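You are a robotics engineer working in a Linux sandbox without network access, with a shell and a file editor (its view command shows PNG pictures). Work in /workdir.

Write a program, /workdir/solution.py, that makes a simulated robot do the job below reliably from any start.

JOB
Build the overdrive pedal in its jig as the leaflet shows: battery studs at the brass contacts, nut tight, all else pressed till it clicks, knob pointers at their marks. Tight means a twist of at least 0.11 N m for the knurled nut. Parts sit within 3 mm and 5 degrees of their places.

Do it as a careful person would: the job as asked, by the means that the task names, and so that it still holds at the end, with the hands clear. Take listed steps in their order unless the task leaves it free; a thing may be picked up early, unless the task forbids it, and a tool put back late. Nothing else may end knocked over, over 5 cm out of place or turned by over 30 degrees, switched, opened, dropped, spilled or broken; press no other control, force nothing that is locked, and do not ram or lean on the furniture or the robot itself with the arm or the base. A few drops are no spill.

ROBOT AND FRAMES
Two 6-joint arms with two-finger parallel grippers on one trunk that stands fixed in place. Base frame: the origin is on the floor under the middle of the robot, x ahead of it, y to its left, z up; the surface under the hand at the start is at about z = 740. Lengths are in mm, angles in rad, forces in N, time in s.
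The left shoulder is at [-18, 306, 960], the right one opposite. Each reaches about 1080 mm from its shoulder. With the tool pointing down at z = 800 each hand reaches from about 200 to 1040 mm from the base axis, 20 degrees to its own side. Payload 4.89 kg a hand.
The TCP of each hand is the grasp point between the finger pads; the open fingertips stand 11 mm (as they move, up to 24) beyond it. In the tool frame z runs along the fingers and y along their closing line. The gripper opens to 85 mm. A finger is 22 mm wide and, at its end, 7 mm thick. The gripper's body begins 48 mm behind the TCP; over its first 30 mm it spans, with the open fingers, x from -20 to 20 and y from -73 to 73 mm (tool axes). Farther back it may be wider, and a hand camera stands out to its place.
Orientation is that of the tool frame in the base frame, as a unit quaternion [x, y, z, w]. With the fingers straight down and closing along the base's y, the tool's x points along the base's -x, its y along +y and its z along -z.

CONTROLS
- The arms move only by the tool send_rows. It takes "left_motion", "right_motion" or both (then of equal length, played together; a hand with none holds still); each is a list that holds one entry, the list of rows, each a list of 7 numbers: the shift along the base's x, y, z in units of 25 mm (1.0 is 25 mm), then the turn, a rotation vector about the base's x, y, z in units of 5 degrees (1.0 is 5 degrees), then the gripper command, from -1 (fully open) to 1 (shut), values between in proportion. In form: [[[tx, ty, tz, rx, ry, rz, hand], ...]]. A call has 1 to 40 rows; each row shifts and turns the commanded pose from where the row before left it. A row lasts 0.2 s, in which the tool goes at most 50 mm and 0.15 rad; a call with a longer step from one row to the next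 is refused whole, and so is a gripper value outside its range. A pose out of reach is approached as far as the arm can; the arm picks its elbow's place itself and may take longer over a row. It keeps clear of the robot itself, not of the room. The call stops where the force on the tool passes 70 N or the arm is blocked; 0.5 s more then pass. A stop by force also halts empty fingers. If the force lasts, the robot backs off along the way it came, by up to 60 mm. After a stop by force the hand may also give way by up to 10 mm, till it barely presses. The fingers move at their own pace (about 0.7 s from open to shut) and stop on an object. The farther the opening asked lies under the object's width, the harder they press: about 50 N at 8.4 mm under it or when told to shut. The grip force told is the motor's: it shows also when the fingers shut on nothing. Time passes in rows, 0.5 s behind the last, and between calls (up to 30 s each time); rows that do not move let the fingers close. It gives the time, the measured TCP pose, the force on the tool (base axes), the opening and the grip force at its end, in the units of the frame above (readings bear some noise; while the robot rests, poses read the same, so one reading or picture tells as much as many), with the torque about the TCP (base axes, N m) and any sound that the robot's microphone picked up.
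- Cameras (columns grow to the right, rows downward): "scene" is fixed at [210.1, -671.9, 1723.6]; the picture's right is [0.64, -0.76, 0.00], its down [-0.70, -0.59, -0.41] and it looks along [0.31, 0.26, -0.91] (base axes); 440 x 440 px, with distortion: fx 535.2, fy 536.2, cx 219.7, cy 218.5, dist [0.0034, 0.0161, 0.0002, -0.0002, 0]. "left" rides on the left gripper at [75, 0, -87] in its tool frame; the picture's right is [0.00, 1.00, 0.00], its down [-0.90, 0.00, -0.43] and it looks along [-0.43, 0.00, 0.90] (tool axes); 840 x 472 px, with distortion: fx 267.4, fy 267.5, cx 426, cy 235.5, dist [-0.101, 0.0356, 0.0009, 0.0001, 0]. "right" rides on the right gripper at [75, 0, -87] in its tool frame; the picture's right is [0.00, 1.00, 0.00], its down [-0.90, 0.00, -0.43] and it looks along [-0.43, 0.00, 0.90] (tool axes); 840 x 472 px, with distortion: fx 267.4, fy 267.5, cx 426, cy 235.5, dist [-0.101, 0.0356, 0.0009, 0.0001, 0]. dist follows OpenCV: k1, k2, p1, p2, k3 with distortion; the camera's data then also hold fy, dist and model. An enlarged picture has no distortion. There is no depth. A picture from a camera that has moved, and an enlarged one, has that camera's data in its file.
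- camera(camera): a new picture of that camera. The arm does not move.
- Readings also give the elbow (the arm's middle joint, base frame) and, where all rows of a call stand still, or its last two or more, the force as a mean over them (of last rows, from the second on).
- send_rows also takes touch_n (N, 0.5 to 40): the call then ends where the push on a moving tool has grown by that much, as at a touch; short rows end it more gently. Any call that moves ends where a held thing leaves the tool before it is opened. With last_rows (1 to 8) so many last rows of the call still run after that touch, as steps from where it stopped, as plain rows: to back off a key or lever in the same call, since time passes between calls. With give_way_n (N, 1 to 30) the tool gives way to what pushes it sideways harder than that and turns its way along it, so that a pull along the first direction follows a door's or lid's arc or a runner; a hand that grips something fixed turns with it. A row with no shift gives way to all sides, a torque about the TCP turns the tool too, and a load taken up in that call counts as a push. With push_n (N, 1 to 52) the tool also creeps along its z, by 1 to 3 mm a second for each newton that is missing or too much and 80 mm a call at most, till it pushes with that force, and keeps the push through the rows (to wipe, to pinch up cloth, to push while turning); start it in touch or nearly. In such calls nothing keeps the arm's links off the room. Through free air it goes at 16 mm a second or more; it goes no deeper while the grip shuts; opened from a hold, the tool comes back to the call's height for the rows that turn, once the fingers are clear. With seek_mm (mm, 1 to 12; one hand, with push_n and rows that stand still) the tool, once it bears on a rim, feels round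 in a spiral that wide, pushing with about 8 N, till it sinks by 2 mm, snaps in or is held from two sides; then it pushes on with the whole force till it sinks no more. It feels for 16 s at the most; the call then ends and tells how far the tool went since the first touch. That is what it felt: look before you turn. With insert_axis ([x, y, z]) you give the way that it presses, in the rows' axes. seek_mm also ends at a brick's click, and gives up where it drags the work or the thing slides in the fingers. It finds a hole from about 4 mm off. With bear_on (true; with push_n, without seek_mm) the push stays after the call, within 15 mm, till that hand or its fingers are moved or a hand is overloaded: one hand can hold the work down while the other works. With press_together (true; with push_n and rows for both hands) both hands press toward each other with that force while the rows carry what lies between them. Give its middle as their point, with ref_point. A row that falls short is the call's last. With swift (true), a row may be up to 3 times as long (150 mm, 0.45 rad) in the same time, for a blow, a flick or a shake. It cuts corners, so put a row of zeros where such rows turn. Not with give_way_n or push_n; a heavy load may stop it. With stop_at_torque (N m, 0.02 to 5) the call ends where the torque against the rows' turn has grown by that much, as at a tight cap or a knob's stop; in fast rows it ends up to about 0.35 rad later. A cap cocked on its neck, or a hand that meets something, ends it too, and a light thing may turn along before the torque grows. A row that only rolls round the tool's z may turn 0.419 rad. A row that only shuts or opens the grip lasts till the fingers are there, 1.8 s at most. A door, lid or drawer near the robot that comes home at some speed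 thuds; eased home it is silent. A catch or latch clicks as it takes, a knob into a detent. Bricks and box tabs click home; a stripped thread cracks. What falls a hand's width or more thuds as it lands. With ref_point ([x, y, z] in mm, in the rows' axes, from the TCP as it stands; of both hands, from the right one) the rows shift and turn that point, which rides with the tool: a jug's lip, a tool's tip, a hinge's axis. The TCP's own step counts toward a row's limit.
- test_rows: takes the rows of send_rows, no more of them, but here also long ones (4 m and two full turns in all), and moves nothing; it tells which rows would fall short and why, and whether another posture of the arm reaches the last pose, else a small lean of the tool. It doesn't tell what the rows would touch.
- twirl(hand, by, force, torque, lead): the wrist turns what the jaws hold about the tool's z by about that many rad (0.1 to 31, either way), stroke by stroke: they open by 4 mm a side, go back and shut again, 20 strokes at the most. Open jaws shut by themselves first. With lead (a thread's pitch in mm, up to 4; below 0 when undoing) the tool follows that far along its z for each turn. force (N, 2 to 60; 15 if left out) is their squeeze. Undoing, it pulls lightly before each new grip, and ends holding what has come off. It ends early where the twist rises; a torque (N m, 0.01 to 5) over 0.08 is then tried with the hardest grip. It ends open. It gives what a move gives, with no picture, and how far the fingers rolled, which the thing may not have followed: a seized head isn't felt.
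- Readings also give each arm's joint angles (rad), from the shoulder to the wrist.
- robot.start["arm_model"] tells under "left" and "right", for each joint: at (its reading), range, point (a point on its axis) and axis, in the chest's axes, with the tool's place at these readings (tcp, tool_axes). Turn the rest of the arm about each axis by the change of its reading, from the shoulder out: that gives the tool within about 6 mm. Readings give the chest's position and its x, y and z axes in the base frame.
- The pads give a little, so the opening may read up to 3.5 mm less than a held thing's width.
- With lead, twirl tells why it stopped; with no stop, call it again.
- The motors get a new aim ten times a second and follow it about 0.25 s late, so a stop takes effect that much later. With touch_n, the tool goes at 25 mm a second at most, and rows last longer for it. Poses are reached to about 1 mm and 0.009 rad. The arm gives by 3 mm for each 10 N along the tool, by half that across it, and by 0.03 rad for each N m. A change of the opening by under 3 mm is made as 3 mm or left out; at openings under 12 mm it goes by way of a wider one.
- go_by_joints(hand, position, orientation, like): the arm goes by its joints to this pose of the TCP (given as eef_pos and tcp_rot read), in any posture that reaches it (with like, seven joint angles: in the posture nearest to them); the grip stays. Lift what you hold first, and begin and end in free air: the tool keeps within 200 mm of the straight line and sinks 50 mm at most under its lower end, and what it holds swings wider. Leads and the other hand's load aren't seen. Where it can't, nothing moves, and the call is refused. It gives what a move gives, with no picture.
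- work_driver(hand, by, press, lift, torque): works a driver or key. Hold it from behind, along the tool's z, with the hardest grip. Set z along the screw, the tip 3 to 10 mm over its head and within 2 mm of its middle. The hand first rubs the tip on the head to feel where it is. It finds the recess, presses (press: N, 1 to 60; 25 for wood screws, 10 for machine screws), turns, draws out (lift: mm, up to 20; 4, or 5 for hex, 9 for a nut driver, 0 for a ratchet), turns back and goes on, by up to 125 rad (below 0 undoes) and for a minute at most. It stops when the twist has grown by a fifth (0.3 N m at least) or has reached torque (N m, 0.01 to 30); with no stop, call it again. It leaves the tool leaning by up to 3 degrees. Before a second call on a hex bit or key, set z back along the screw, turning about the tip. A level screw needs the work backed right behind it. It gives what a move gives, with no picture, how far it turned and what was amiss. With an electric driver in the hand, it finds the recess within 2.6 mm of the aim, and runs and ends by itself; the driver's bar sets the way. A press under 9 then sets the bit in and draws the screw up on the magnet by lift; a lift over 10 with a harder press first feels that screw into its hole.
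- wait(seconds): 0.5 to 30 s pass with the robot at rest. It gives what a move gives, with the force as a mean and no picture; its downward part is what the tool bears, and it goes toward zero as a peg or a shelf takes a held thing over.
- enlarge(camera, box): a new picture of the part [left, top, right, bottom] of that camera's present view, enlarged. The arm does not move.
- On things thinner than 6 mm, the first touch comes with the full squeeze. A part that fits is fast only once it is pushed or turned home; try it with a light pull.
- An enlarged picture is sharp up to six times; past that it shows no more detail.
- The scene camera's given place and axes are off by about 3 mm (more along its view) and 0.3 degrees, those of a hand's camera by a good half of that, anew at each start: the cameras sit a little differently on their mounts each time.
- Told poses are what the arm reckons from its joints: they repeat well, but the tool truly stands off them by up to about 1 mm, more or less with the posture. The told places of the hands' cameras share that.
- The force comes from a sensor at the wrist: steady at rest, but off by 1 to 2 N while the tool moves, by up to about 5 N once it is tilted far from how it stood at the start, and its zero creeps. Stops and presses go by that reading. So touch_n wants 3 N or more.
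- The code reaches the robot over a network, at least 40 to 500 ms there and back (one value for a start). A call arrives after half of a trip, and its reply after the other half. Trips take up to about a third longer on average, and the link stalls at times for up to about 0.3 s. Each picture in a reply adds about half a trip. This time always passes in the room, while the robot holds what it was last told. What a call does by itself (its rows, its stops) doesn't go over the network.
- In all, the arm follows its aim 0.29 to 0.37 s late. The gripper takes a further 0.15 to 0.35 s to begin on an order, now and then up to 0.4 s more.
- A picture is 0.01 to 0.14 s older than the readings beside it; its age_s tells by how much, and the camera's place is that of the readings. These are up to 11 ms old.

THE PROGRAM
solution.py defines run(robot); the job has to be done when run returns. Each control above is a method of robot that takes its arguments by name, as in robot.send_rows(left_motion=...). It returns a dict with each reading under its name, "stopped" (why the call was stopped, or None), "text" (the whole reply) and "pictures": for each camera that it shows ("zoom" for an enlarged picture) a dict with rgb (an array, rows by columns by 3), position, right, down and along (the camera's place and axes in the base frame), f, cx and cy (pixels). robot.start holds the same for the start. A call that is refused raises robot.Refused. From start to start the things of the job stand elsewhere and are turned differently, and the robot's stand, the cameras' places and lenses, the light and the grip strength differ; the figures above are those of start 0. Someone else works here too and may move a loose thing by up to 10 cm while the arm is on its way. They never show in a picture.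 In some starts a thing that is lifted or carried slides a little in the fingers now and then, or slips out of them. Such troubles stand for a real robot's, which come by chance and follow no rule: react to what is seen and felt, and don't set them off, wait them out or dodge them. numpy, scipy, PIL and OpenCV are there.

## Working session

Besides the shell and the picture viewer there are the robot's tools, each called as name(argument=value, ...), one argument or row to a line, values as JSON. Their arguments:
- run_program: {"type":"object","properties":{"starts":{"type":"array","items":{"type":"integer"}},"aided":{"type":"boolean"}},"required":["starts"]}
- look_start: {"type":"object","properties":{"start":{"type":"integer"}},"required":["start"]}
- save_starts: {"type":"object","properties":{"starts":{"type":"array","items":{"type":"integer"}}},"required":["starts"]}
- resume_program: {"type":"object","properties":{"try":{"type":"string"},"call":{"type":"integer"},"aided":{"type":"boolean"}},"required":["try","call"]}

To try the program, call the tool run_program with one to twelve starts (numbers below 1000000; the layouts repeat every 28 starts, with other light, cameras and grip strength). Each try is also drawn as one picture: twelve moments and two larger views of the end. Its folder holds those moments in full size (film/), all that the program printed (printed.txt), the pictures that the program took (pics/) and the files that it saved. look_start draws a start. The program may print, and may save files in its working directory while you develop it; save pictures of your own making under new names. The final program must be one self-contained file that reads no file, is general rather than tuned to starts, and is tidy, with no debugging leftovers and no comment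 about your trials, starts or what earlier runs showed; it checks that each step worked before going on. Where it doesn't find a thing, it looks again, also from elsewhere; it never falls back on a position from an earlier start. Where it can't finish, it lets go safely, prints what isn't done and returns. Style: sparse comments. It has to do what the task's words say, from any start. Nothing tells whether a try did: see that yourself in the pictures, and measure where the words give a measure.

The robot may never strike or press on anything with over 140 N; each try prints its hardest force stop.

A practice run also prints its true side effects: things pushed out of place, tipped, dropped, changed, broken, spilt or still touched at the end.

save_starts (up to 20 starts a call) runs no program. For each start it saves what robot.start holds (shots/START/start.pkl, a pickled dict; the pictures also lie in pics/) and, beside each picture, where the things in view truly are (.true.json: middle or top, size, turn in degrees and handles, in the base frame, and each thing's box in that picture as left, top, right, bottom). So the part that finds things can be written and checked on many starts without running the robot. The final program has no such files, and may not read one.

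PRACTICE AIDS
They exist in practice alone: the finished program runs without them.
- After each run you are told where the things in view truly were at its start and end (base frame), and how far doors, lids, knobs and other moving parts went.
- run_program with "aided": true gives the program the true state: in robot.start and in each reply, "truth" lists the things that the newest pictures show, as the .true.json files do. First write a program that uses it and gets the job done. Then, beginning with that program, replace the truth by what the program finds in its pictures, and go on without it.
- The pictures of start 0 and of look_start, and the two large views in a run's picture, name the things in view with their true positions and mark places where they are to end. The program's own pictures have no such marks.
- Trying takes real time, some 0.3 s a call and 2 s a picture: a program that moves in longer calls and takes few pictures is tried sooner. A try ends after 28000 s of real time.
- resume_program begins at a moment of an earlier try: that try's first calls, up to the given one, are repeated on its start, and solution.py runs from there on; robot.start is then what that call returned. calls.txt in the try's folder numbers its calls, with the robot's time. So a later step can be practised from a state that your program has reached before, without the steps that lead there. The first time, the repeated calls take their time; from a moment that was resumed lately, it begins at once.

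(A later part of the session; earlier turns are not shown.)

```bash
cd /workdir && cat src/c_fit.py src/c_match.py
```

```text
# ---------------------------------------------------------------- fitting shapes to pictures

def camera_pose(picture):
    axes = np.transpose([picture['right'], picture['down'], picture['along']])
    return pose(picture['position'], Rotation.from_matrix(axes).as_matrix())


def sample(image, uv):
    """Bilinear values of an image at pixel positions (..., 2)."""
    grid = np.asarray(uv, np.float32)
    values = cv2.remap(image, grid if grid.ndim == 3 else grid[None], None, cv2.INTER_LINEAR)
    return values if grid.ndim == 3 else values[0]


class View:
    """An undistorted picture with the poses of its camera and hand."""

    def __init__(self, picture, camera, tool, width):
        self.rgb, self.f = picture['rgb'], picture['f']
        self.middle = np.array([picture['cx'], picture['cy']]) - 0.5
        self.camera, self.tool, self.gripper = camera, tool, gripper_shape(width)
        self.levels, self.dim = {}, None

    @property
    def eye(self):
        return self.camera[:3, 3]

    def project(self, points):
        local = (points - self.eye) @ self.camera[:3, :3]
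        depth = np.maximum(local[..., 2], 1.0)
        return local[..., :2] / depth[..., None] * self.f + self.middle, depth

    def rays(self, uv):
        return np.concatenate([(uv - self.middle) / self.f, np.ones_like(uv[..., :1])], -1) @ self.camera[:3, :3].T

    def shows(self, points, others=()):
        uv, _ = self.project(points)
        seen = np.all((uv > 3) & (uv < np.array(self.rgb.shape[1::-1]) - 4), axis=1)
        points = points + 0.012 * (self.eye - points)
        for shape, T in [(self.gripper, self.tool), *others]:
            back = inv(T)
            seen &= ~shape.hides(apply(back, points), apply(back, self.eye), 0.5)
        return seen

    def dimmed(self):
        """The view with all that is brighter than its surroundings levelled, which brings dark things out."""
        if self.dim is None:
            shrink = min(0.4 * (self.eye[2] - TABLE) / self.f, 1)
            around = cv2.medianBlur(cv2.resize(self.rgb, None, fx=shrink, fy=shrink, interpolation=cv2.INTER_AREA), 17)
            self.dim = copy.copy(self)
            self.dim.rgb = np.minimum(self.rgb, cv2.convertScaleAbs(cv2.resize(around, self.rgb.shape[1::-1]), alpha=1.15))
            self.dim.levels = {}
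        return self.dim

    def gradients(self, level):
        """Colour structure tensor at half the size for each level, in units of the picture's grain."""
        if level not in self.levels:
            image = np.log(self.rgb.astype(np.float32) + 30)
            for _ in range(level):
                image = cv2.pyrDown(image)
            image = cv2.GaussianBlur(image, (0, 0), 1.0 if level == 0 else 0.6)
            gx, gy = cv2.Sobel(image, -1, 1, 0) / 8, cv2.Sobel(image, -1, 0, 1) / 8
            tensor = cv2.merge([cv2.transform(g, np.ones((1, 3))) for g in (gx * gx, gx * gy, gy * gy)])
            grain = np.sqrt(np.median(tensor[::3, ::3, 0] + tensor[::3, ::3, 2]))
            self.levels[level] = tensor / (2 * grain + 0.008) ** 2
        return self.levels[level]

    def edge_strength(self, uv, normals, level):
        """From 0 to 1: how clearly an edge with the given normal runs through each pixel position."""
        J = sample(self.gradients(level), uv / 2 ** level)
        nx, ny = normals[:, None, 0], normals[:, None, 1]
        across = np.maximum(J[..., 0] * nx * nx + 2 * J[..., 1] * nx * ny + J[..., 2] * ny * ny, 0)
        along = np.maximum(J[..., 0] + J[..., 2] - across, 0)
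        strength = np.maximum(np.sqrt(across) - 1.5 * np.sqrt(along), 0)
        return strength / (strength + 1.5)


def whole_view(picture, tool, width):
    f, cx, cy = picture['f'], picture['cx'] - 0.5, picture['cy'] - 0.5
    lens, plain = (np.array([[f, 0, cx], [0, fy, cy], [0, 0, 1]]) for fy in (picture.get('fy', f), f))
    rgb = cv2.undistort(picture['rgb'], lens, np.array(picture.get('dist', np.zeros(4))), None, plain)
    return View(dict(picture, rgb=rgb), camera_pose(picture), tool, width)


class Trace:
    """The edges of a shape that one view can see."""

    def __init__(self, view, shape, T, others=(), thin=1):
        eye = apply(inv(T), view.eye)
        points, tangents = (a[::thin] for a in shape.edges(eye))
        steep = np.abs(tangents @ unit(eye - points.mean(0))) > 0.94
        seen = ~steep & ~shape.hides(points, eye) & view.shows(apply(T, points), others)
        self.view, self.points, self.tangents = view, points[seen], tangents[seen]

    def lay(self, T):
        self.world = apply(T, self.points)
        self.uv, depth = self.view.project(self.world)
        self.scale = self.view.f / depth
        along = self.view.project(self.world + self.tangents @ T[:3, :3].T * 0.1)[0] - self.uv
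        self.normals = along[:, ::-1] * (1, -1) / (np.linalg.norm(along, axis=1, keepdims=True) + 1e-9)

    def search(self, T, reach):
        """For each point the offset (mm) to the best edge within reach, and that edge's strength."""
        self.lay(T)
        steps = np.linspace(-reach, reach, 17)
        level = int(np.clip(np.round(np.log2(reach / 8 * self.scale.mean())), 0, 3))
        strength = self.view.edge_strength(
            self.uv[:, None] + self.normals[:, None] * (steps * self.scale[:, None])[..., None], self.normals, level)
        left, mid, right = strength[:, :-2], strength[:, 1:-1], strength[:, 2:]
        peaks = mid * ((mid >= left) & (mid > right))
        best = np.arange(len(mid)), np.argmax(peaks * np.exp(-1.5 * (steps[1:-1] / reach) ** 2), axis=1)
        between = 0.5 * (left[best] - right[best]) / np.minimum(left[best] - 2 * mid[best] + right[best], -1e-6)
        return steps[best[1] + 1] + np.clip(between, -0.5, 0.5) * reach / 8, peaks[best]

    def pull(self):
        """How far each point moves along its normal, in mm, for a shift of the point in space."""
        local = (self.uv - self.view.middle) / self.view.f
        return np.column_stack([self.normals, -(self.normals * local).sum(1)]) @ self.view.camera[:3, :3].T


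def trust(offset, strength, reach):
    return strength ** 2 / (1 + (offset / (0.35 * reach)) ** 2) ** 2


def fit(shape, T, views, reaches, others=(), prior=None, thin=1):
    """Moves a shape onto its edges in the views. prior: a pose, and spreads of shift and turn in the given axes."""
    centre = shape.points.mean(0)
    anchor, spread, axes = prior or (T, (20, 20, 20, 0.4, 0.4, 0.4), np.eye(3))
    frame = np.kron(np.eye(2), axes)
    stiffness = frame @ np.diag(1 / np.square(spread)) @ frame.T
    for reach in reaches:
        traces = [t for t in (Trace(v, shape, T, others, thin) for v in views) if len(t.points) > 3]
        for _ in range(3):
            pivot = apply(T, centre)
            H = stiffness.copy()
            g = stiffness @ np.r_[apply(anchor, centre) - pivot, rotvec(anchor @ inv(T))]
            for trace in traces:
                offset, strength = trace.search(T, reach)
                pull = trace.pull()
                J = np.hstack([pull, np.cross(trace.world - pivot, pull)])
                weighted = J.T * trust(offset, strength, reach * 1.5) * thin / (0.5 * reach) ** 2
                H += weighted @ J
                g += weighted @ offset
            step = np.linalg.solve(H, g) * 1.2
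            T = shifted(turn(step[3:], pivot) @ T, step[:3])
    return T


def agreement(shape, T, views, others, within):
    """For each visible point of a shape, the strength of the edge that lies there and the direction across it."""
    found, across = [np.zeros(0)], [np.zeros((0, 3))]
    for trace in (Trace(v, shape, T, others) for v in views):
        if len(trace.points):
            offset, strength = trace.search(T, 3 * within)
            found.append(strength * np.exp(-0.5 * (offset / within) ** 2))
            across.append(trace.pull())
    return np.concatenate(found), np.vstack(across)


def support(shape, T, views, others=(), within=0.4):
    """The mean strength of the edges that lie where the shape has them."""
    found, _ = agreement(shape, T, views, others, within)
    return found.sum() / max(len(found), 10)


def certainty(shape, T, views, others=()):
    """The support in the direction that has the least of it; low also if most of the shape is hidden."""
    found, across = agreement(shape, T, views, others, 0.4)
    weights = (across @ np.transpose([level(a * 15 * DEG) for a in range(12)])) ** 2
    share = len(found) / max(sum(len(Trace(view, shape, T).points) for view in views), 20)
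    return (found @ weights / (weights.sum(0) + 1e-6)).min() * min(share / 0.6, 1)


def best_shift(shape, T, views, reach, step):
    """The best pose of a shape among those shifted in its own plane by up to reach."""
    traces = [t for t in (Trace(v, shape, T) for v in views) if len(t.points)]
    shifts = np.arange(-reach, reach + 0.01, step)

    def score(U):
        return sum(strength @ np.exp(-2 * (offset / step) ** 2) for offset, strength in (t.search(U, 1.5 * step) for t in traces))
    return max((T @ pose((x, y, 0)) for x in shifts for y in shifts), key=score)


def adjust_mount(shape, T, views, mount):
    """Fits the camera's seat on the hand together with the pose of a shape on the mat, seen from several sides."""
    change = np.zeros(6)
    stiffness = np.diag(1 / np.square([20, 20, 0.5, 0.003, 0.003, 0.3, 1.7, 1.7, 4, 0.003, 0.003, 0.003]))
    for reach in (5, 5, 5, 4, 4, 3, 3, 2, 2, 2, 1.2, 1.2, 1.2, 0.8, 0.8):
        astray = np.r_[0, 0, T[2, 3] - TABLE - MAT_THICK, -rotvec(swing(T[:3, 2], Z)), change]
        H, g = stiffness.copy(), -stiffness @ astray
        for view in views:
            trace = Trace(view, shape, T)
            if len(trace.points) > 3:
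                offset, strength = trace.search(T, reach)
                pull, R = trace.pull(), view.camera[:3, :3]
                J = np.hstack([pull, np.cross(trace.world - T[:3, 3], pull),
                               -pull @ R, -np.cross(trace.world - view.eye, pull) @ R])
                weighted = J.T * trust(offset, strength, reach * 1.5) / max(reach, 1.5) ** 2
                H += weighted @ J
                g += weighted @ offset
        step = np.linalg.solve(H, g)
        T = shifted(turn(step[3:6], T[:3, 3]) @ T, step[:3])
        change += step[6:]
        seat = mount @ pose(change[:3], rot(change[3:]))
        for view in views:
            view.camera = view.tool @ seat
    return T, seat


# ---------------------------------------------------------------- searching for a shape's pose

CLUTTER = 0.22


def edge_maps(view, centre, cell, half):
    """Edge strengths above clutter for eight directions, on a grid of cells about the image of a point."""
    middle, depth = view.project(centre)
    pitch = cell * view.f / depth
    steps = np.arange(-half, half + 1) * pitch
    uv = middle + np.stack(np.meshgrid(steps, steps), -1)
    level = int(np.clip(np.log2(pitch), 0, 3))
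    seen = view.shows((view.eye + view.rays(uv) * depth).reshape(-1, 3)).reshape(uv.shape[:2])
    maps = []
    for a in np.arange(8) * np.pi / 8:
        strength = view.edge_strength(uv, np.array([[np.cos(a), np.sin(a)]]), level).astype(np.float32)
        spread = (strength + cv2.dilate(strength, np.ones((3, 3)))) / 2
        maps.append((spread - 0.5 * cv2.blur(spread, (9, 9)) - 0.7 * CLUTTER) * seen)
    return np.array(maps, np.float32), middle, pitch


def scan(shape, rotations, views, spot, reach, cell, gaps):
    """For each rotation the best score and pose of a shape near a spot; gaps tells how far points are from a rest."""
    body = shape.points - shape.centre
    depths = np.array([-(body @ R[2]).min() for R in rotations])
    across = np.arange(-reach, reach + 0.01, cell)
    places = np.stack(np.meshgrid(spot[0] + across, spot[1] + across, np.arange(TABLE, TABLE + 95, cell)), -1).reshape(-1, 3)
    clear = gaps(places)
    resting = (clear > 0.6 * depths.min()) & (clear < depths.max() + 1.5 * cell + 1)
    centre, clear = places[resting].mean(0), clear[resting]
    shifts = places[resting] - centre
    margin = int(np.linalg.norm(shifts, axis=1).max() / cell * 1.3) + 1
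    half = margin + int(np.linalg.norm(body, axis=1).max() / cell * 1.5) + 2
    thin = max(1, int(1.5 * cell / shape.step))
    scores = np.zeros((len(rotations), len(shifts)), np.float32)
    for view in views:
        maps, middle, pitch = edge_maps(view, centre, cell, half)
        du, dv = np.round((view.project(centre + shifts)[0] - middle) / pitch).astype(int).clip(-margin, margin).T
        windows = np.lib.stride_tricks.sliding_window_view(maps, (np.ptp(dv) + 1, np.ptp(du) + 1), (1, 2))
        for score, R in zip(scores, rotations):
            eye = shape.centre + (view.eye - centre) @ R
            points, tangents = (a[::thin] for a in shape.edges(eye))
            seen = ~shape.hides(points, eye)
            world = centre + (points[seen] - shape.centre) @ R.T
            uv = view.project(world)[0]
            along = view.project(world + tangents[seen] @ R.T * 0.1)[0] - uv
            bins = np.round(np.arctan2(along[:, 0], -along[:, 1]) * 8 / np.pi).astype(int) % 8
            u, v = np.round((uv - middle) / pitch).astype(int).clip(margin - half, half - margin).T + half
            lengths = np.minimum(np.linalg.norm(along, axis=1) / (0.1 * pitch / cell), 1).astype(np.float32)
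            score += np.tensordot(lengths, windows[bins, v + dv.min(), u + du.min()], 1)[dv - dv.min(), du - du.min()]
    scores[(clear > depths[:, None] + 1.5 * cell + 1) | (centre[2] + shifts[:, 2] < TABLE + depths[:, None] - cell)] = -np.inf
    return [(float(score.max()), pose(centre + shifts[score.argmax()] - R @ shape.centre, R))
            for score, R in zip(scores, rotations)]


def evidence(shape, T, views, within, others=()):
    """The length of the edges that are where the shape has them, less a charge for each that is not."""
    return (agreement(shape, T, views, others, within)[0] - CLUTTER).sum() * shape.step


def eased_evidence(shape, T, views, others):
    """The evidence if the shape may shift a little for each view, as the cameras' places are not quite true."""
    play = T, (0.6, 0.6, 0.3, 0.001, 0.001, 0.001), np.eye(3)
    return sum(evidence(shape, fit(shape, T, [view], (1.2, 0.8), others, play), [view], 0.3, others) for view in views)


def attitudes(ups, step):
    """Rotations that put one of the given directions of a shape upward, at all headings."""
    return [rot(Z * yaw) @ swing(up, Z) for up in ups for yaw in np.arange(0, 2 * np.pi - 1e-3, step)]


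def around(up, *tilts):
    """A direction and rings of directions tilted from it."""
    R = swing(Z, up)
    return [up] + [R @ rot(level(a) * tilt * DEG) @ Z for tilt in tilts for a in np.arange(8) * np.pi / 4]
```

```bash
cd /workdir && cat src/c_parts.py src/c_plan.py src/d_arm.py
```

```text
# ---------------------------------------------------------------- the loose parts

def tint(colour):
    return np.log(colour + 12.0) - np.log(colour + 12.0).mean()


class Part:
    """A loose part: its looks, how it is handled, its seat on the plate, and where it is now.

    colour is its colour beside a mat of grey 70; ups are the directions of it that may point up; twins are turns
    that leave it looking nearly the same. A pinch is (closing line, width, middle, half sides) of two opposite
    faces; a round part's may have any heading. tip is the fingertips' height on it. Above its seat it may meet a rim
    at lead_in, and should go freely down to catch. shove is the hardest push while it is held. A part that clicks
    has press: a point to press on, with the opening for that.
    """

    def __init__(self, name, shape, seat, colour, ups, twins, pinches, tip, lead_in, catch, shove, press=None, body=None):
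        self.name, self.shape, self.seat, self.colour = name, shape, pose(seat), np.array(colour, float)
        self.pinches, self.tip, self.lead_in, self.catch = pinches, tip, lead_in, catch
        self.shove, self.press, self.body = shove, press, body or shape
        self.round, self.dark, self.knob = not len(shape.boxes), max(colour) < 60, name.endswith('knob')
        self.radius = np.linalg.norm(shape.points - shape.centre, axis=1).max()
        self.cell = float(np.clip(self.radius / 13, 1, 3))
        self.attitudes = attitudes(ups, min(15 * DEG, 3 * self.cell / self.radius))
        self.twins = [np.eye(4)] + [turn(v * DEG, self.body.centre) for v in twins]
        self.pose, self.doubt, self.guesses, self.misses = None, 0.0, [], []
        self.fast, self.fitted, self.tries = False, False, 0

    @property
    def centre(self):
        return apply(self.pose, self.shape.centre)

    def rest(self, T):
        """Which of its directions points up once it lies flat, from a pose near that."""
        up = T[2, :3]
        rests = [Z, -Z] + ([unit(up * (1, 1, 0))] if self.round else [X, -X, Y, -Y])
        return max(rests, key=lambda rest: rest @ up)

    def seats(self, grasp):
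        """Its poses on the plate that all count as seated."""
        if self.name in ('nut', 'cap'):
            return [self.seat @ turn(Z * (a - heading(grasp.tool[:3, 1]))) for a in np.arange(4) * np.pi / 2]
        return [self.seat @ turn(Z * a) for a in ((0, np.pi) if self.name == 'chip' else (0,))]

    def likeness(self, colours):
        """From 0 to 1: how like its own the given logarithmic colours are."""
        apart = colours - np.log((self.colour + 12) / 82)
        brighter = apart.mean(-1, keepdims=True)
        spread = 0.25 * np.linalg.norm(tint(self.colour)) + 0.16
        return np.exp(-0.5 * (((apart - brighter) ** 2).sum(-1) / spread ** 2 + (brighter[..., 0] / 0.45) ** 2))


def kit():
    """The parts in the order of the leaflet."""
    meridian = [rot(X * a * DEG) @ Z for a in range(0, 181, 15)]
    rolls = [Z * a for a in range(15, 360, 15)]
    flips = [level(a * DEG) * 180 for a in np.arange(0, 180, 7.5)]
    return [
        Part('board', board_shape(), (0, 0, 12), (25, 75, 40), around(Z, 12), [Z * 180],
             [(X, 18, (*SWITCH, 10), (0, 9, 8))], tip=9, lead_in=6.5, catch=1, shove=10, press=((0, -1, 2.1), 27)),
        Part('chip', chip_shape(), (0, 1.3, 16.5), (42, 39, 37), around(Z, 18, 36) + [X],
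             [X * 90, X * 180, X * 270],
             [(X, 20, Z * 4.5, (0, 4.4, 4.5)), (Y, 9, Z * 4.5, (10, 0, 4.5)), (Z, 9, Z * 4.5, (10, 4.4, 0))],
             tip=3.5, lead_in=12, catch=2.6, shove=42, press=((0, 0.5, 9), 0), body=chip_body()),
        Part('battery', battery_shape(), (-1, -43.8, 5.1), (100, 45, 145), around(Z, 17) + [Y, -Y],
             [Z * 180, Y * 180, X * 180],
             [(X, 46, (1, 0, 8.2), (0, 12, 8.2)), (Y, 25.7, Z * 8.2, (21, 0, 8.2)), (Z, 16.4, Z * 8.2, (21, 12, 0))],
             tip=11.5, lead_in=11, catch=0.6, shove=10),
        Part('cover', cover_shape(), (0, 0, 4.5), (25, 110, 110), around(Z, 13), [Z * 180],
             [(X, 56, Z * 14, (0, 45, 14))], tip=15, lead_in=51, catch=2.2, shove=42, press=((0, 2.6, 28), 0)),
        Part('nut', nut_shape(), (*SWITCH, 33.4), (110, 75, 20), meridian[:7], [X * 180],
             [(X, 25, Z * 4.5, Z * 4.5)], tip=2.5, lead_in=22, catch=9, shove=0),
        Part('cap', cap_shape(), (*SWITCH, 46.5), (135, 135, 135), meridian, [X * 180],
             [(X, 21, Z * 5.5, Z * 5.5)], tip=2.5, lead_in=9, catch=2.7, shove=20, press=(Z * 12, 0)),
        *(Part(f'{name} knob', knob_shape(), (*SHAFTS[name], 34), colour, meridian, rolls + flips,
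               [(X, 16.3, Z * 7.5, Z * 7.5)], tip=5, lead_in=13, catch=2.7, shove=20, press=(Z * 16, 0),
               body=knob_body())
          for name, colour in (('red', (165, 25, 30)), ('blue', (35, 75, 155)), ('yellow', (195, 160, 25))))]


# ---------------------------------------------------------------- pictures laid flat on the bench

class Sheet:
    """A level grid of points, on which pictures are laid flat."""

    def __init__(self, frame, xs, ys, cell):
        self.frame, self.corner, self.cell = frame, np.array([xs[0], ys[0]]), cell
        x, y = np.meshgrid(np.arange(*xs, cell), np.arange(*ys, cell))
        self.points = apply(frame, np.stack([x, y, 0 * x], -1))

    def blur(self, image, mm):
        return cv2.GaussianBlur(np.asarray(image, np.float32), (0, 0), mm / self.cell)

    def lay(self, view, image):
        """An image that goes with a view, laid on the grid."""
        pitch = self.cell * view.f / np.linalg.norm(self.frame[:3, 3] - view.eye)
        return sample(cv2.GaussianBlur(np.float32(image), (0, 0), max(0.4 * pitch, 0.5)), view.project(self.points)[0])

    def seen(self, view):
        uv, _ = view.project(self.points)
        seen = np.all((uv > 8) & (uv < np.array(view.rgb.shape[1::-1]) - 9), axis=-1)
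        seen[seen] = view.shows(self.points[seen])
        return seen

    def covered(self, points, eye):
        """The cells that a convex thing hides from an eye."""
        points, eye = apply(inv(self.frame), points), apply(inv(self.frame), eye)
        ground = eye + (points - eye) * eye[2] / np.maximum(eye[2] - points[:, 2:], 0.2 * eye[2])
        hull = cv2.convexHull(np.round((ground[:, :2] - self.corner) / self.cell).astype(np.int32))
        return cv2.fillConvexPoly(np.zeros(self.points.shape[:2], np.uint8), hull, 1) > 0

    def find(self, views, weights, template, radius, yaws):
        """The pose at which a template of signs best fits the contrast in a mix of the colours."""
        contrast = np.zeros(self.points.shape[:2], np.float32)
        for view in views:
            mix, seen = self.lay(view, np.log(view.rgb + 12.0) @ weights), self.seen(view)
            contrast += np.tanh(4 * (mix - self.blur(mix * seen, 40) / (self.blur(seen, 40) + 1e-3))) * seen
        steps = np.arange(-(radius // self.cell), radius // self.cell + 1) * self.cell
        found = []
        for yaw in yaws:
            kernel = template(*np.moveaxis(np.stack(np.meshgrid(steps, steps), -1) @ rot(Z * yaw)[:2, :2], -1, 0))
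            score = cv2.filter2D(contrast, -1, np.float32(kernel / np.abs(kernel).sum()), borderType=cv2.BORDER_CONSTANT)
            best = np.unravel_index(score.argmax(), score.shape)
            found.append((score[best], pose(self.points[best], self.frame[:3, :3] @ rot(Z * yaw))))
        return max(found, key=lambda f: f[0])[1]


def mat_template(x, y):
    mat = np.maximum(np.abs(x) - MAT_X[1], np.abs(y - np.mean(MAT_Y)) - np.ptp(MAT_Y) / 2)
    plate = np.maximum(np.abs(x) - 30, np.abs(y) - 65)
    return np.sign(mat) * (np.abs(mat) < 25) - 2 * np.sign(plate) * (np.abs(plate) < 15)


def leaflet_template(x, y):
    return np.sign(np.maximum(np.abs(x) - LEAFLET[0], -y)) * (np.abs(y) < 16) * (np.abs(x) < LEAFLET[0] + 25)


def find_mat(views):
    """The jig's rough pose, its far end away from the robot."""
    sheet = Sheet(pose(Z * (TABLE + MAT_THICK)), (50, 1400), (-1100, 1100), 5.0)
    T = sheet.find(views, (2, 0, -1), mat_template, 390, np.arange(0, 360, 3) * DEG)
    if T[:2, 1] @ T[:2, 3] < 0:
        T = T @ turn(Z * np.pi, Y * np.mean(MAT_Y))
    return T


def find_leaflet(views, jig):
    sheet = Sheet(shifted(jig, -Z * MAT_THICK), (-480, 480), (MAT_Y[1] + 4, 330), 3.0)
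    T = sheet.find(views, (1, 0, -1), leaflet_template, 240, np.arange(-36, 37, 1.5) * DEG) @ pose(Y * LEAFLET[1])
    shape = leaflet_shape()
    T = max((T @ pose(X * x) for x in range(-150, 151, 5)), key=lambda U: support(shape, U, views, within=3.5))
    return fit(shape, T, views, (12, 8, 5, 3), prior=(T, (15, 15, 0.5, 0.002, 0.002, 0.05), np.eye(3)))


def best_views(views, point):
    """Of the views from each viewpoint, the one that has a point nearest to its middle."""
    chosen = {}
    for view in views:
        uv = view.project(point)[0]
        margin, key = np.minimum(uv, np.array(view.rgb.shape[1::-1]) - uv).min(), tuple(np.round(view.eye))
        if margin > chosen.get(key, (5,))[0]:
            chosen[key] = margin, view
    return [view for _, view in chosen.values()]


def sharp_edges(view, jig, letters):
    """Structure tensor of a picture's sharp edges; the mat's outline is played down, its lettering weighs as given."""
    scale = view.f / np.linalg.norm(view.eye - jig[:3, 3])
    image = cv2.GaussianBlur(np.log(view.rgb + np.float32(20)), (0, 0), 0.9)
    gx, gy = (cv2.Sobel(image, -1, *d) * scale / 8 for d in ((1, 0), (0, 1)))
    tensor = cv2.merge([g.sum(-1) for g in (gx * gx, gx * gy, gy * gy)])
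    energy = tensor[..., :1] + tensor[..., 2:]
    outline, lettering = ([np.int32(view.project(apply(jig, s.points))[0])] for s in (mat_outline(), LETTERING))
    share = cv2.fillPoly(np.ones(energy.shape[:2], np.float32), lettering, letters)
    share = cv2.polylines(share, outline, True, 0.08, int(6 * scale))
    return tensor * share[..., None] * energy / (energy ** 2 + 0.12 ** 4)


class Overview:
    """Where on the bench sharp-cornered things of a part's colour lie, with what is known already blanked out."""

    def __init__(self, views, jig):
        self.sheet = sheet = Sheet(shifted(jig, Z * 4), (-480, 480), (-260, 260), 2.5)
        x, y, _ = np.moveaxis(apply(inv(jig), sheet.points), -1, 0)
        off_mat = np.hypot(x - x.clip(*MAT_X), y - y.clip(*MAT_Y))
        self.layers, self.chance = [], 0.4 + 0.6 * np.exp(-(off_mat / 60) ** 2)
        for view in views:
            colours, free = sheet.lay(view, np.log(view.rgb + 12.0)), sheet.seen(view)
            if (free & (off_mat == 0)).sum() < 300:
                continue
            colours -= np.median(colours[free & (off_mat == 0)], axis=0)
            wooden = ((colours[..., 0] - colours[..., 2] > 0.2) & free).sum(1) >= 0.4 * free.sum(1)
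            free &= (ndimage.binary_erosion(wooden, iterations=3) & (y[:, 0] > -240))[:, None] | (y > MAT_Y[0] - 20)
            ray = view.eye - sheet.points
            weight = free * (ray[..., 2] / np.linalg.norm(ray, axis=-1)) ** 4
            tensors = [sheet.lay(view, sharp_edges(v, jig, letters)) for v, letters in ((view, 0.08), (view.dimmed(), 0.6))]
            self.layers.append((view.eye, colours, tensors, weight, free))

    def blank(self, points):
        for eye, *_, free in self.layers:
            free &= ~ndimage.binary_dilation(self.sheet.covered(points, eye))

    def spots(self, part, count):
        sheet, size = self.sheet, 0.4 * part.radius
        total, weights = 0.0, 1e-3
        for _, colours, tensors, weight, free in self.layers:
            xx, xy, yy = np.moveaxis(sheet.blur(tensors[part.dark] * free[..., None], 1.5 * size), -1, 0)
            corners = np.sqrt(np.maximum((xx + yy) / 2 - np.hypot((xx - yy) / 2, xy), 0))
            like = part.likeness(colours) * free
            about = sheet.blur(like, 4 * size) / (sheet.blur(free, 4 * size) + 1e-3)
            total = total + weight * free * corners * np.maximum(sheet.blur(like, size) - 0.5 * about, 0)
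            weights = weights + weight * (0.2 + 0.8 * free)
        score = self.chance * total / weights
        for _ in range(count):
            best = np.unravel_index(score.argmax(), score.shape)
            yield score[best], sheet.points[best]
            score[np.linalg.norm(sheet.points - sheet.points[best], axis=-1) < 1.5 * part.radius] = -1


# ---------------------------------------------------------------- arms

GIVE = 0.15  # mm for each newton across the tool, twice that along it
FOLDED = 2.78  # the elbow angle at which the forearm meets the shoulder


class Kinematics:
    """Forward and inverse kinematics of one arm, in the posture family that it starts in."""

    def __init__(self, model, chest):
        real = [i for i, a in enumerate(model['axis']) if np.linalg.norm(a) > 0.5]
        self.points = apply(chest, np.array(model['point'])[real])
        self.axes = np.array([unit(chest[:3, :3] @ model['axis'][i]) for i in real])
        self.zero = np.array(model['at'])[real]
        self.limits = np.array(model['range'])[real]
        self.limits[2, 1] = min(self.limits[2, 1], FOLDED)
        self.tool = chest @ pose(model['tcp'], Rotation.from_matrix(np.transpose(model['tool_axes'])).as_matrix())
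        p, a = self.points, self.axes
        self.base, self.handed = p[0], np.sign(a[5] @ self.tool[:3, 2])
        self.wrist = p[5] + a[5] * ((p[4] - p[5]) @ a[5])
        self.offset = (self.wrist - p[0]) @ a[1]
        self.ahead = np.cross(a[1], Z) * np.sign(np.cross(a[1], Z) @ (self.wrist - p[0]))

    def balls(self, T):
        """Balls (x, y, z, radius) along the forearm and wrist."""
        p, n = self.points, self.axes[1]
        line = [p[2] + n * ((p[3] - p[2]) @ n), p[3], p[4], self.wrist, p[5]]
        moved = np.eye(4)
        for i, q in enumerate(self.inverse(T)[:5] - self.zero[:5]):
            moved = moved @ turn(self.axes[i] * q, p[i])
            for k in {2: (0, 1), 3: (2, 3), 4: (4,)}.get(i, ()):
                line[k] = apply(moved, line[k])
        along = [(a + (b - a) * s, 60) for a, b in zip(line[:3], line[1:4]) for s in (0.4, 0.7, 1)]
        return np.array([(*point, radius) for point, radius in along + [((line[3] + line[4]) / 2, 45)]])

    def inverse(self, T):
        p, a, n = self.points, self.axes, self.axes[1]
        G = T @ inv(self.tool)
        to_wrist = (apply(G, self.wrist) - p[0]) * (1, 1, 0)
        radial = to_wrist @ to_wrist - self.offset ** 2
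        if radial < 100 ** 2:
            return None
        q = np.zeros(6)
        q[0] = angle_about(a[0], self.ahead * np.sqrt(radial) + n * self.offset, to_wrist)
        G = turn(-a[0] * q[0], p[0]) @ G
        roll_axis = G[:3, :3] @ a[5]
        if abs(roll_axis @ n) > 0.95:
            return None
        pitch = angle_about(n, np.cross(n, a[5]), np.cross(n, roll_axis))
        rest = rot(-n * pitch) @ G[:3, :3]
        q[4] = angle_about(a[4], a[5], rest @ a[5])
        q[5] = angle_about(a[5], n, rot(-a[4] * q[4]) @ rest @ n)
        goal = apply(G, self.wrist) + rot(n * pitch) @ (p[3] - self.wrist) - p[1]
        upper, fore, goal = (v - n * (v @ n) for v in (p[2] - p[1], p[3] - p[2], goal))
        bend = (goal @ goal - upper @ upper - fore @ fore) / (2 * np.linalg.norm(upper) * np.linalg.norm(fore))
        if abs(bend) > 1:
            return None
        bent = angle_about(n, upper, fore)
        elbow = np.sign(bent) * np.arccos(bend) - bent
        shoulder = angle_about(n, upper + rot(n * elbow) @ fore, goal)
        q[1:4] = np.array([shoulder, elbow, pitch - shoulder - elbow]) * np.sign(a[1:4] @ n)
        middle = self.limits.mean(axis=1)
        return wrap(q + self.zero - middle) + middle

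    def reaches(self, T, slack=1.0):
        q = self.inverse(T)
        margin = np.array([0.1, 0.1, 0.03, 0.1, 0.1, 0.06]) * slack
        return (q is not None and q[2] > 0.2 * slack + 0.1
                and bool(np.all((q > self.limits[:, 0] + margin) & (q < self.limits[:, 1] - margin))))

    def path(self, start, goal, step):
        """Poses along a straight line; the roll goes the way round that the wrist allows."""
        q0, q1 = self.inverse(start), self.inverse(goal)
        lean = rotvec(swing(start[:3, 2], goal[:3, 2]))
        roll = angle_about(goal[:3, 2], rot(lean) @ start[:3, 0], goal[:3, 0])
        if q0 is not None and q1 is not None:
            wanted = (q1[5] - q0[5]) * self.handed
            roll = wanted + wrap(roll - wanted)
        shift = goal[:3, 3] - start[:3, 3]
        count = int(np.ceil(max(np.linalg.norm(shift) / step, np.hypot(np.linalg.norm(lean), roll) / 0.13, 1)))
        return [pose(start[:3, 3] + shift * s, rot(lean * s) @ start[:3, :3] @ rot(Z * roll * s))
                for s in np.arange(1, count + 1) / count]


class Arm:
    """One arm with its gripper and camera. aim is the commanded pose, tool the measured one."""

    def __init__(self, robot, side, readings, sounds):
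        self.robot, self.side, self.readings, self.sounds = robot, side, readings, sounds
        start = robot.start
        chest = pose(start['chest position'], np.transpose(start['chest axes']))
        self.kin = Kinematics(start['arm_model'][side], chest)
        self.aim = self.tool
        self.grip = -1.0
        self.lens = start['pictures'][side]
        self.told_mount = inv(self.kin.tool) @ camera_pose(self.lens)
        self.mount = self.told_mount
        self.calibrated = False

    @property
    def tool(self):
        R = Rotation.from_quat(self.readings[self.side + '_tcp_rot']).as_matrix()
        return pose(self.readings[self.side + '_eef_pos'], R)

    @property
    def width(self):
        return self.readings[self.side + '_grip_width']

    @property
    def force(self):
        return np.array(self.readings[self.side + '_wrist_force'])

    @property
    def twist(self):
        """The torque against a clockwise roll."""
        return -float(self.tool[:3, 2] @ self.readings[self.side + '_moment'])

    @property
    def wrist(self):
        """The last joint's angle, growing with a clockwise roll."""
        return self.readings[self.side + '_joint angles'][-1] * self.kin.handed

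    def call(self, control, **arguments):
        try:
            reply = getattr(self.robot, control)(**arguments)
        except self.robot.Refused as refusal:
            raise Trouble(f'{control} was refused: {refusal}')
        self.readings.update(reply)
        for line in reply['text'].splitlines():
            if line.startswith('heard'):
                self.sounds += re.findall('snap|click|pop', line)
        return reply

    def send(self, poses, **options):
        """Plays a list of poses, each a row; gives the reply of the last call."""
        for first in range(0, len(poses), 40):
            rows = []
            for T in poses[first:first + 40]:
                spin = rotvec(T[:3, :3] @ self.aim[:3, :3].T)
                rows.append([*map(float, (T - self.aim)[:3, 3] / 25), *map(float, spin / (5 * DEG)), self.grip])
                self.aim = T
            reply = self.call('send_rows', **{self.side + '_motion': [rows]}, **options)
            if not self.settle(reply['stopped'] or 'push_n' in options):
                break
        return reply

    def settle(self, afresh):
        """Draws the reckoned aim to what is measured, less the arm's give; tells whether the two agreed."""
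        tool, force = self.tool, self.force
        if np.linalg.norm(force) > 3 and (afresh or np.linalg.norm(force) > 8):
            tool = shifted(tool, -GIVE * (force + tool[:3, 2] * (force @ tool[:3, 2])))
        shift, spin = (tool - self.aim)[:3, 3], rotvec(tool @ inv(self.aim))
        agreed = not afresh and np.linalg.norm(shift) < 4 and np.linalg.norm(spin) < 0.05
        share = 0.6 if agreed else 1.0
        self.aim = pose(self.aim[:3, 3] + share * shift, rot(share * spin) @ self.aim[:3, :3])
        return agreed

    def route(self, goals, step):
        poses = []
        for goal in goals:
            poses += self.kin.path(poses[-1] if poses else self.aim, goal, step)
        return poses

    def move(self, *goals, step=40.0, **options):
        return self.send(self.route(goals, step), **options)

    def trim(self, goal, within=0.45):
        """Repeats a short move till the hand stands where it should."""
        for _ in range(3):
            if np.linalg.norm((self.tool - goal)[:3, 3]) > within:
                self.move(goal)

    def push(self, force, rows=4):
        """Pushes down. Bending under the load, the arm would drag its hand outward; that is made up for."""
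        outward = unit((self.tool[:3, 3] - self.kin.base) * (1, 1, 0))
        sideways = self.force * (1, 1, 0) - 0.25 * outward * (force - self.force[2])
        return self.send([shifted(self.aim, GIVE * sideways * min(k / 2, 1)) for k in range(1, rows + 1)], push_n=force)

    def roll(self, by, step=0.4, **options):
        count = int(np.ceil(abs(by) / step - 1e-6)) or 1
        return self.send([self.aim @ turn(Z * by * (i + 1) / count) for i in range(count)], **options)

    def set_width(self, width):
        self.grip = float(np.clip(1 - width / 42.5, -1, 1))
        return self.send([self.aim])

    def view(self, point, radius):
        """An enlarged picture of what lies within radius of a point."""
        x, y, depth = apply(inv(self.tool @ self.mount), point)
        lens = self.lens
        r2 = (x * x + y * y) / depth ** 2
        scale = lens['f'] * (1 + lens['dist'][0] * r2 + lens['dist'][1] * r2 * r2) / depth
        half = np.clip(radius * scale * np.sqrt(1 + r2), 36, 230)
        rows, columns = lens['rgb'].shape[:2]
        u = np.clip(lens['cx'] + x * scale, half, columns - half)
        v = np.clip(lens['cy'] + y * scale, half, rows - half)
        box = [int(u - half), int(v - half), int(u + half), int(v + half)]
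        picture = self.call('enlarge', camera=self.side, box=box)['pictures']['zoom']
        tool = camera_pose(picture) @ inv(self.told_mount)
        return View(picture, tool @ self.mount, tool, self.width)

    def whole_view(self):
        picture = self.call('camera', camera=self.side)['pictures'][self.side]
        return whole_view(picture, camera_pose(picture) @ inv(self.told_mount), self.width)

    def eye_at(self, eye, yaw, lean):
        """The tool pose that puts the camera at a point."""
        R = hand_axes(yaw, lean)
        return pose(eye - R @ self.mount[:3, 3], R)
```

```bash
cd /workdir && cat src/e_bench.py src/f_find.py
```

```text
# ---------------------------------------------------------------- the bench and moving over it

CROSSING = 70.0  # above the mat, clear of the finished pedal


class Bench:
    """What is known of the table and the things on it, and safe moves among them."""

    def __init__(self, robot):
        readings, self.sounds = dict(robot.start), []
        self.arms = [Arm(robot, side, readings, self.sounds) for side in ('right', 'left')]
        self.arm = None
        self.jig = self.plate = self.leaflet = None
        self.mat, self.built = mat_shape(), plate_shape()
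        self.parts = kit()
        self.load = None
        self.random, self.setbacks = np.random.default_rng(0), 0

    def whim(self):
        """Noise for scores, so that a plan that failed is not bound to be chosen again."""
        return self.random.normal() * min(self.setbacks, 3) * 0.5

    def mark(self, part, fitted):
        part.fitted, self.built = fitted, plate_shape()
        for other in self.parts:
            if other.fitted:
                self.built.include(other.shape, other.seat[:3, 3])

    def loose(self, without=None):
        return [part for part in self.parts if part is not without and part.pose is not None and not part.fitted]

    def heights(self, points):
        """How far each point is from the table, the mat and what has been built."""
        local = apply(inv(self.jig), points)
        return np.min([local[:, 2] + MAT_THICK, self.mat.distance(local),
                       self.built.distance(apply(inv(self.plate), points))], axis=0)

    def gaps(self, points, without=None):
        """How far each point is from everything on the table, one part left out."""
        if self.jig is None:
            return points[:, 2] - TABLE - LEAFLET[2]
        gaps = [self.heights(points)]
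        if self.leaflet is None:
            beside, before, up = -1e3, MAT_Y[1] - apply(inv(self.jig), points)[:, 1], points[:, 2] - TABLE
        else:
            x, y, up = apply(inv(self.leaflet), points).T
            beside, before = np.abs(x) - LEAFLET[0], np.abs(y) - LEAFLET[1]
        slope = unit((LEAFLET[2], LEAFLET[1]))
        gaps.append(np.maximum(np.maximum(beside, up - LEAFLET[2]), before * slope[0] + up * slope[1]) - 4)
        gaps += [part.shape.distance(apply(inv(part.pose), points)) - part.doubt for part in self.loose(without)]
        return np.min(gaps, axis=0)

    def clearance(self, arm, T, width):
        """The least gap around the arm, its hand and what it carries."""
        if not arm.kin.reaches(T, 0.5):
            return -np.inf
        hand, links = hand_balls(width), arm.kin.balls(T)
        points = np.vstack([hand[:, :3], finger_points(width)[::3]] + ([] if self.load is None else [self.load]))
        gaps = self.gaps(np.vstack([links[:, :3], apply(T, points)]))
        gaps[:len(links) + len(hand)] -= np.r_[links[:, 3], hand[:, 3]]
        return gaps.min()

    def lowest(self, T, width):
        return apply(T, finger_points(width) if self.load is None else self.load)[:, 2].min()

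    def way(self, goal, width):
        """The first clear way to a pose, as its corners: up, across (perhaps by the mat's front) and down."""
        arm = self.arm
        start, floor = arm.aim, TABLE + MAT_THICK + CROSSING
        for more, detour in itertools.product((0, 40, 100, 200, 300), ([], [start, goal], [goal])):
            ends = [shifted(T, Z * (more + max(floor - self.lowest(T, width), 0))) for T in (start, goal)]
            if detour and self.jig is not None:
                front = (*apply(self.jig, (0, MAT_Y[0], 0))[:2], max(T[2, 3] for T in ends))
                ends[1:1] = [pose(front, T[:3, :3]) for T in detour]
            corners = [start, *ends, goal]
            needs = [min(10, self.clearance(arm, T, width) - 1) for T in (start, goal)]
            needs[1:1] = [10] * (len(ends) - 1)
            if all(self.clearance(arm, T, width) >= need
                   for a, b, need in zip(corners, corners[1:], needs) for T in arm.kin.path(a, b, 30.0)):
                return corners
        raise Trouble('no clear way was found')

    def travel(self, goal, width=None):
        """Goes to a pose, halting at each corner of the way and feeling its way where there is little room."""
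        arm = self.arm
        span = max(arm.width, width or 0)
        corners = self.way(goal, span)
        for before, T in zip(corners, corners[1:]):
            if before is corners[1] and width is not None:
                arm.grip = float(np.clip(1 - width / 42.5, -1, 1))
            if before is corners[1] or np.abs(T - before).max() > 1e-3:
                tight = min(self.clearance(arm, U, arm.width) for U in (before, T)) < 10
                reply = arm.move(T, step=5, touch_n=10) if tight else arm.send(arm.route([T], 45) + [T])
                if reply['stopped'] or np.linalg.norm((arm.tool - T)[:3, 3]) > 6:
                    raise Trouble(f'a move ended early: {reply["stopped"]}')

    def use(self, arm):
        """Makes one arm the working one, with the other folded out of its way."""
        if arm is self.arm:
            return
        self.arm = next(a for a in self.arms if a is not arm)
        outward = np.sign(self.arm.kin.base[1]) * 50 * DEG
        self.travel(pose(self.arm.kin.base + 420 * level(outward) + Z * 190, hand_axes(outward / 2)))
        self.arm = arm

    def stand(self, arm, eyes, yaws, leans):
        """The first pose that is within reach and clear, with the camera at one of the given points."""
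        for lean, eye, yaw in itertools.product(leans, eyes, yaws):
            T = arm.eye_at(eye, yaw, lean * DEG)
            if arm.kin.reaches(T) and self.clearance(arm, T, 85) > 15:
                return T
        return None


# ---------------------------------------------------------------- finding things

class Scout(Bench):
    """Finds the jig, the leaflet and the loose parts."""

    def sweep(self, x, y=-180):
        """Pictures of the whole mat from high above a point of it."""
        arm, far = self.arm, heading(self.jig[:3, 1])
        eyes = [apply(self.jig, (x * share, y - back, 400)) for share in (1, 0.6, 0.2) for back in (0, 50, 100)]
        T = self.stand(arm, eyes, [far], (10, 20, 30))
        if T is None:
            raise Trouble('the mat is out of reach')
        self.travel(T, 85)
        return [arm.view(apply(self.jig, (*p, 0)), 135) for p in itertools.product((-300, 0, 300), (-105, 115))]

    def find_jig(self, start):
        """Finds the mat in the first pictures, or in new ones, and fits the jig on it; gives the pictures used."""
        wide = [whole_view(start['pictures'][arm.side], arm.tool, arm.width) for arm in self.arms]
        wide.append(whole_view(start['pictures']['scene'], pose(Z * 9000), 0))
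        shape = mat_shape().include(self.built, (0, 0, 0))
        for bearing in (0, -35, 35, -70, None):
            self.jig = self.plate = T = find_mat(wide)
            try:
                self.use(min(self.arms, key=lambda arm: np.linalg.norm(arm.kin.base - T[:3, 3])))
                views = self.sweep(-160)
                wide.append(self.arm.whole_view())
                for seen, reaches in ((wide[-1:], (30, 20, 12, 8)), (views, (6, 4, 2.5, 1.5))):
                    T = fit(shape, T, seen, reaches, prior=(T, (30, 30, 1, 0.002, 0.002, 0.2), np.eye(3)))
                if support(self.built, T, views, within=1.0) > 0.25:
                    self.jig = self.plate = T
                    return views, wide[-1]
            except Trouble as trouble:
                print(f'looking for the jig: {trouble}')
            if bearing is not None:
                self.jig = None
                self.use(self.arms[bearing > 0])
                self.travel(pose(450 * level(bearing * DEG) + Z * 1120, hand_axes(bearing * DEG, 10 * DEG)))
                wide.append(self.arm.whole_view())
        raise Trouble('the jig was not found')

    def calibrate(self):
        """Finds how the working arm's camera really sits, from three sides of the jig."""
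        arm, far, views = self.arm, heading(self.jig[:3, 1]), []
        for yaw, eye in ((60, (110, -65, 180)), (0, (0, -30, 220)), (-60, (-110, -65, 180))):
            eyes = [apply(self.jig, eye) - back * level(far) for back in (0, 40, 80, 120)]
            T = self.stand(arm, eyes, [far + yaw * DEG, far + yaw * DEG / 2], (0, 10, 20, 30))
            if T is not None:
                self.travel(T, 85)
                views.append(arm.view(self.plate[:3, 3] + Z * self.built.centre[2], 90))
        if len(views) > 1:
            shape = jig_shape().include(self.built, (0, 0, 0))
            self.plate, arm.mount = adjust_mount(shape, best_shift(shape, self.plate, views, 10, 2.5), views, arm.told_mount)
        arm.calibrated = True
        return views

    def refit_jig(self):
        """Takes the poses of mat and plate anew, in case they have been pushed; what lies there goes along."""
        shape, views = mat_shape().include(self.built, (0, 0, 0)), self.sweep(0)
        prior = self.jig, (30, 30, 0.5, 0.002, 0.002, 0.1), np.eye(3)
        moved = fit(shape, self.jig, views, (20, 12, 8, 5, 3, 1.5), prior=prior) @ inv(self.jig)
        if np.linalg.norm(apply(moved, self.jig[:3, 3]) - self.jig[:3, 3]) + 300 * np.linalg.norm(rotvec(moved)) > 3:
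            self.jig, self.plate = moved @ self.jig, moved @ self.plate
            for part in self.loose():
                part.pose, part.doubt = moved @ part.pose, max(part.doubt, 4.0)
        self.calibrate()

    def overlook(self):
        """Brings the camera over the plate."""
        far = heading(self.jig[:3, 1])
        eyes = [apply(self.plate, (0, y, 200)) for y in (30, 0, -40, -80)]
        T = self.stand(self.arm, eyes, [far], (0, 10, 20, 30))
        if T is not None and np.linalg.norm((T - self.arm.aim)[:3, 3]) > 5:
            self.travel(T, 85)

    def take_up(self, arm):
        self.use(arm)
        if not arm.calibrated:
            self.calibrate()

    def look_round(self, start):
        views, first = self.find_jig(start)
        views += self.sweep(160)
        wide = [first, self.arm.whole_view()]
        self.leaflet = find_leaflet(wide, self.jig)
        close = self.calibrate()
        for view in views + wide:
            view.camera = view.tool @ self.arm.mount
        prior = self.plate, (1, 1, 0.1, 0.001, 0.001, 0.02), np.eye(3)
        self.jig = fit(self.mat, self.plate, views + close, (4, 2.5, 1.5), prior=prior)
        self.leaflet = find_leaflet(wide, self.jig)
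        self.locate(views)

    def survey(self, again=0):
        """Looks for all the loose parts anew, each time from other places."""
        places = [(-160, -180), (160, -180), (-230, -40), (230, -40), (-60, -60), (60, -260)]
        self.locate([view for k in (0, 1) for view in self.sweep(*places[(2 * again + k) % len(places)])])

    def locate(self, views):
        """Gives each loose part its likeliest pose in a set of pictures, the plainest parts first."""
        overview = Overview(views, self.jig)
        overview.blank(apply(self.jig, np.vstack([jig_shape().points, self.built.points])))
        overview.blank(apply(self.leaflet, leaflet_shape().points))
        for bar in BARS:
            overview.blank(apply(self.jig, list(itertools.product(*bar))))
        wanted = [part for part in self.parts if not part.fitted]
        for part in wanted:
            part.pose = None
        for part in sorted(wanted, key=lambda p: (-(p.radius // 20), -p.colour.std(), -p.colour.mean())):
            spots = [(score, spot) for score, spot in overview.spots(part, 6) if score > 0.015 and best_views(views, spot)
                     and sum(np.linalg.norm((spot - miss)[:2]) < 12 for miss in part.misses) < 2]
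            guesses = []
            for score, spot in spots[:4]:
                if score > 0.4 * spots[0][0]:
                    weight, T = self.match(part, best_views(views, spot), spot, 6 + 0.35 * part.radius)
                    guesses.append((score ** 2 * (max(weight, 0) + 30), T))
            part.guesses = [T for _, T in sorted(guesses, key=lambda guess: -guess[0])]
            if part.guesses:
                part.pose, part.doubt = part.guesses.pop(0), 2.0
                overview.blank(apply(part.pose, part.shape.points))

    def lookouts(self, arm, part):
        """Two poses that show a part from close by on either side."""
        centre, R, far = part.centre, part.pose[:3, :3], heading(self.jig[:3, 1])
        telling = R[:, 2] if abs(R[2, 2]) < 0.5 else R[:, 1] * (part.name == 'chip')
        yaws = far + np.array([0, 30, -30, 60, -60, 90, -90]) * DEG
        yaws = sorted(yaws, key=lambda yaw: 3 * (abs(level(yaw) @ telling) > 0.55) + abs(yaw - far) + self.whim())
        height = 160 + part.radius
        for lean, yaw in itertools.product((0, 12, 24, 36), yaws):
            eyes = [centre + rot(Z * yaw) @ (-50 - 2.5 * lean, side * 100, height) for side in (1, -1)]
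            poses = [self.stand(arm, [eye], [yaw], [lean]) for eye in eyes]
            if all(T is not None for T in poses):
                return sorted(poses, key=lambda T: np.linalg.norm((T - arm.aim)[:3, 3]))
        return None

    def close_look(self, part):
        """Takes a part's pose from close by; tells whether it was there."""
        for arm in sorted(self.arms, key=lambda arm: arm is not self.arm):
            if self.lookouts(arm, part):
                self.take_up(arm)
                break
        else:
            return False
        views = []
        for T in self.lookouts(arm, part) or ():
            self.travel(T, 85)
            views.append(arm.view(part.centre, part.radius + part.doubt + 8))
        _, T = self.match(part, views, part.centre, 5 + part.doubt + part.cell)
        if certainty(part.shape, T, views, self.surroundings(part)) < 0.3 or self.gaps(apply(T, part.shape.points), part).min() < -6:
            return False
        if part.knob:
            colour = np.median(sample(views[0].rgb, views[0].project(apply(T, part.shape.points))[0]), axis=0)
            if max((p for p in self.parts if p.knob), key=lambda p: unit(tint(p.colour)) @ tint(colour)) is not part:
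                return False
        part.pose, part.doubt, part.guesses, part.misses = T, 0.0, [], []
        return True

    def inspect(self, part):
        """Makes sure of a part's pose, searching for it if it is not where it was."""
        for again in range(5):
            if again:
                self.survey(again - 1)
            places = [] if part.pose is None else [(part.pose, part.doubt)]
            places += [(T, 5.0) for T in part.guesses]
            if again % 2:  # the survey leaves out the pedal itself
                places += [(self.fallen(part, self.plate @ pose((0, y, 120))), 20.0) for y in (0, 45, -45)]
            for part.pose, part.doubt in places:
                if self.close_look(part):
                    return
                part.misses.append(part.centre)
            part.pose, part.guesses = None, []
        raise Lost(part.name)

    def fallen(self, part, T):
        """Where a part would first touch if it fell straight down."""
        while (gap := self.heights(apply(T, part.shape.points)).min()) > 2:
            T = shifted(T, -Z * gap)
        return T

    def surroundings(self, without=None):
        return [(self.mat, self.jig), (self.built, self.plate)] + [(p.shape, p.pose) for p in self.loose(without)]

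    def alight(self, part, T, views, others, reaches):
        """Fits a part, which lies flat unless there is something for it to lean on."""
        T = fit(part.shape, T, views, reaches, others)
        tilt = rotvec(swing(T[:3, :3] @ part.rest(T), Z))
        lying = turn(tilt, apply(T, part.shape.centre)) @ T
        points = apply(lying, part.shape.points)
        x, y, _ = apply(inv(self.jig), points).T
        outside = np.maximum(np.abs(x) - MAT_X[1], np.abs(y - np.mean(MAT_Y)) - np.ptp(MAT_Y) / 2)
        floor = self.jig[2, 3] - MAT_THICK * (outside.mean() > 0)
        landed = shifted(lying, Z * (floor - points[:, 2].min()))
        raised = apply(landed, part.shape.points) * (1, 1, 0) + Z * (floor + 4)
        if outside.min() > 2 or outside.max() < -2:
            if all(shape.distance(apply(inv(U), raised)).min() > 2.5 for shape, U in others):
                return fit(part.shape, landed, views, reaches, others, (landed, (9, 9, 0.3, 0.002, 0.002, 0.4), np.eye(3)))
        if np.linalg.norm(tilt) * part.radius < 2.2:
            return fit(part.shape, lying, views, reaches, others, (lying, (9, 9, 2, 0.002, 0.002, 0.4), np.eye(3)))
        return T

    def match(self, part, views, spot, reach):
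        """The best pose of a part near a spot, with the evidence for it."""
        others = [(shape, T) for shape, T in self.surroundings(part)
                  if shape.distance(apply(inv(T), [spot]))[0] < part.radius + reach + 50]
        views = [view.dimmed() if part.dark else view for view in views]
        found = sorted(scan(part.body, part.attitudes, views, spot, reach, part.cell, self.heights), key=lambda f: -f[0])
        poses = []
        for _, T in found:
            cosines = [(T * U)[:3, :3].sum(0) for U in poses]
            if len(poses) < 4 and all((c[2] if part.round else np.abs(c).min()) < 0.93 for c in cosines):
                poses.append(T)
        poses += [] if part.pose is None else [part.pose]
        poses = [fit(part.body, T, views, (2 * part.cell, 1.4 * part.cell, 1.2), others) for T in poses]
        poses.sort(key=lambda T: -evidence(part.body, T, views, 0.5, others))
        twins = [sorted(T @ part.twins, key=lambda U: -evidence(part.shape, U, views, 0.7, others)) for T in poses[:3]]
        poses = [self.alight(part, T, views, others, (2.2, 1.4, 0.9)) for T in twins[0][:4] + twins[1][:2] + twins[2][:2]]
        scores = [eased_evidence(part.shape, T, views, others) for T in poses]
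        scores = [s * (1 if abs(self.gaps(apply(T, part.shape.points), part).min()) < 5 else 0.3) for s, T in zip(scores, poses)]
        return max(scores), poses[np.argmax(scores)]
```

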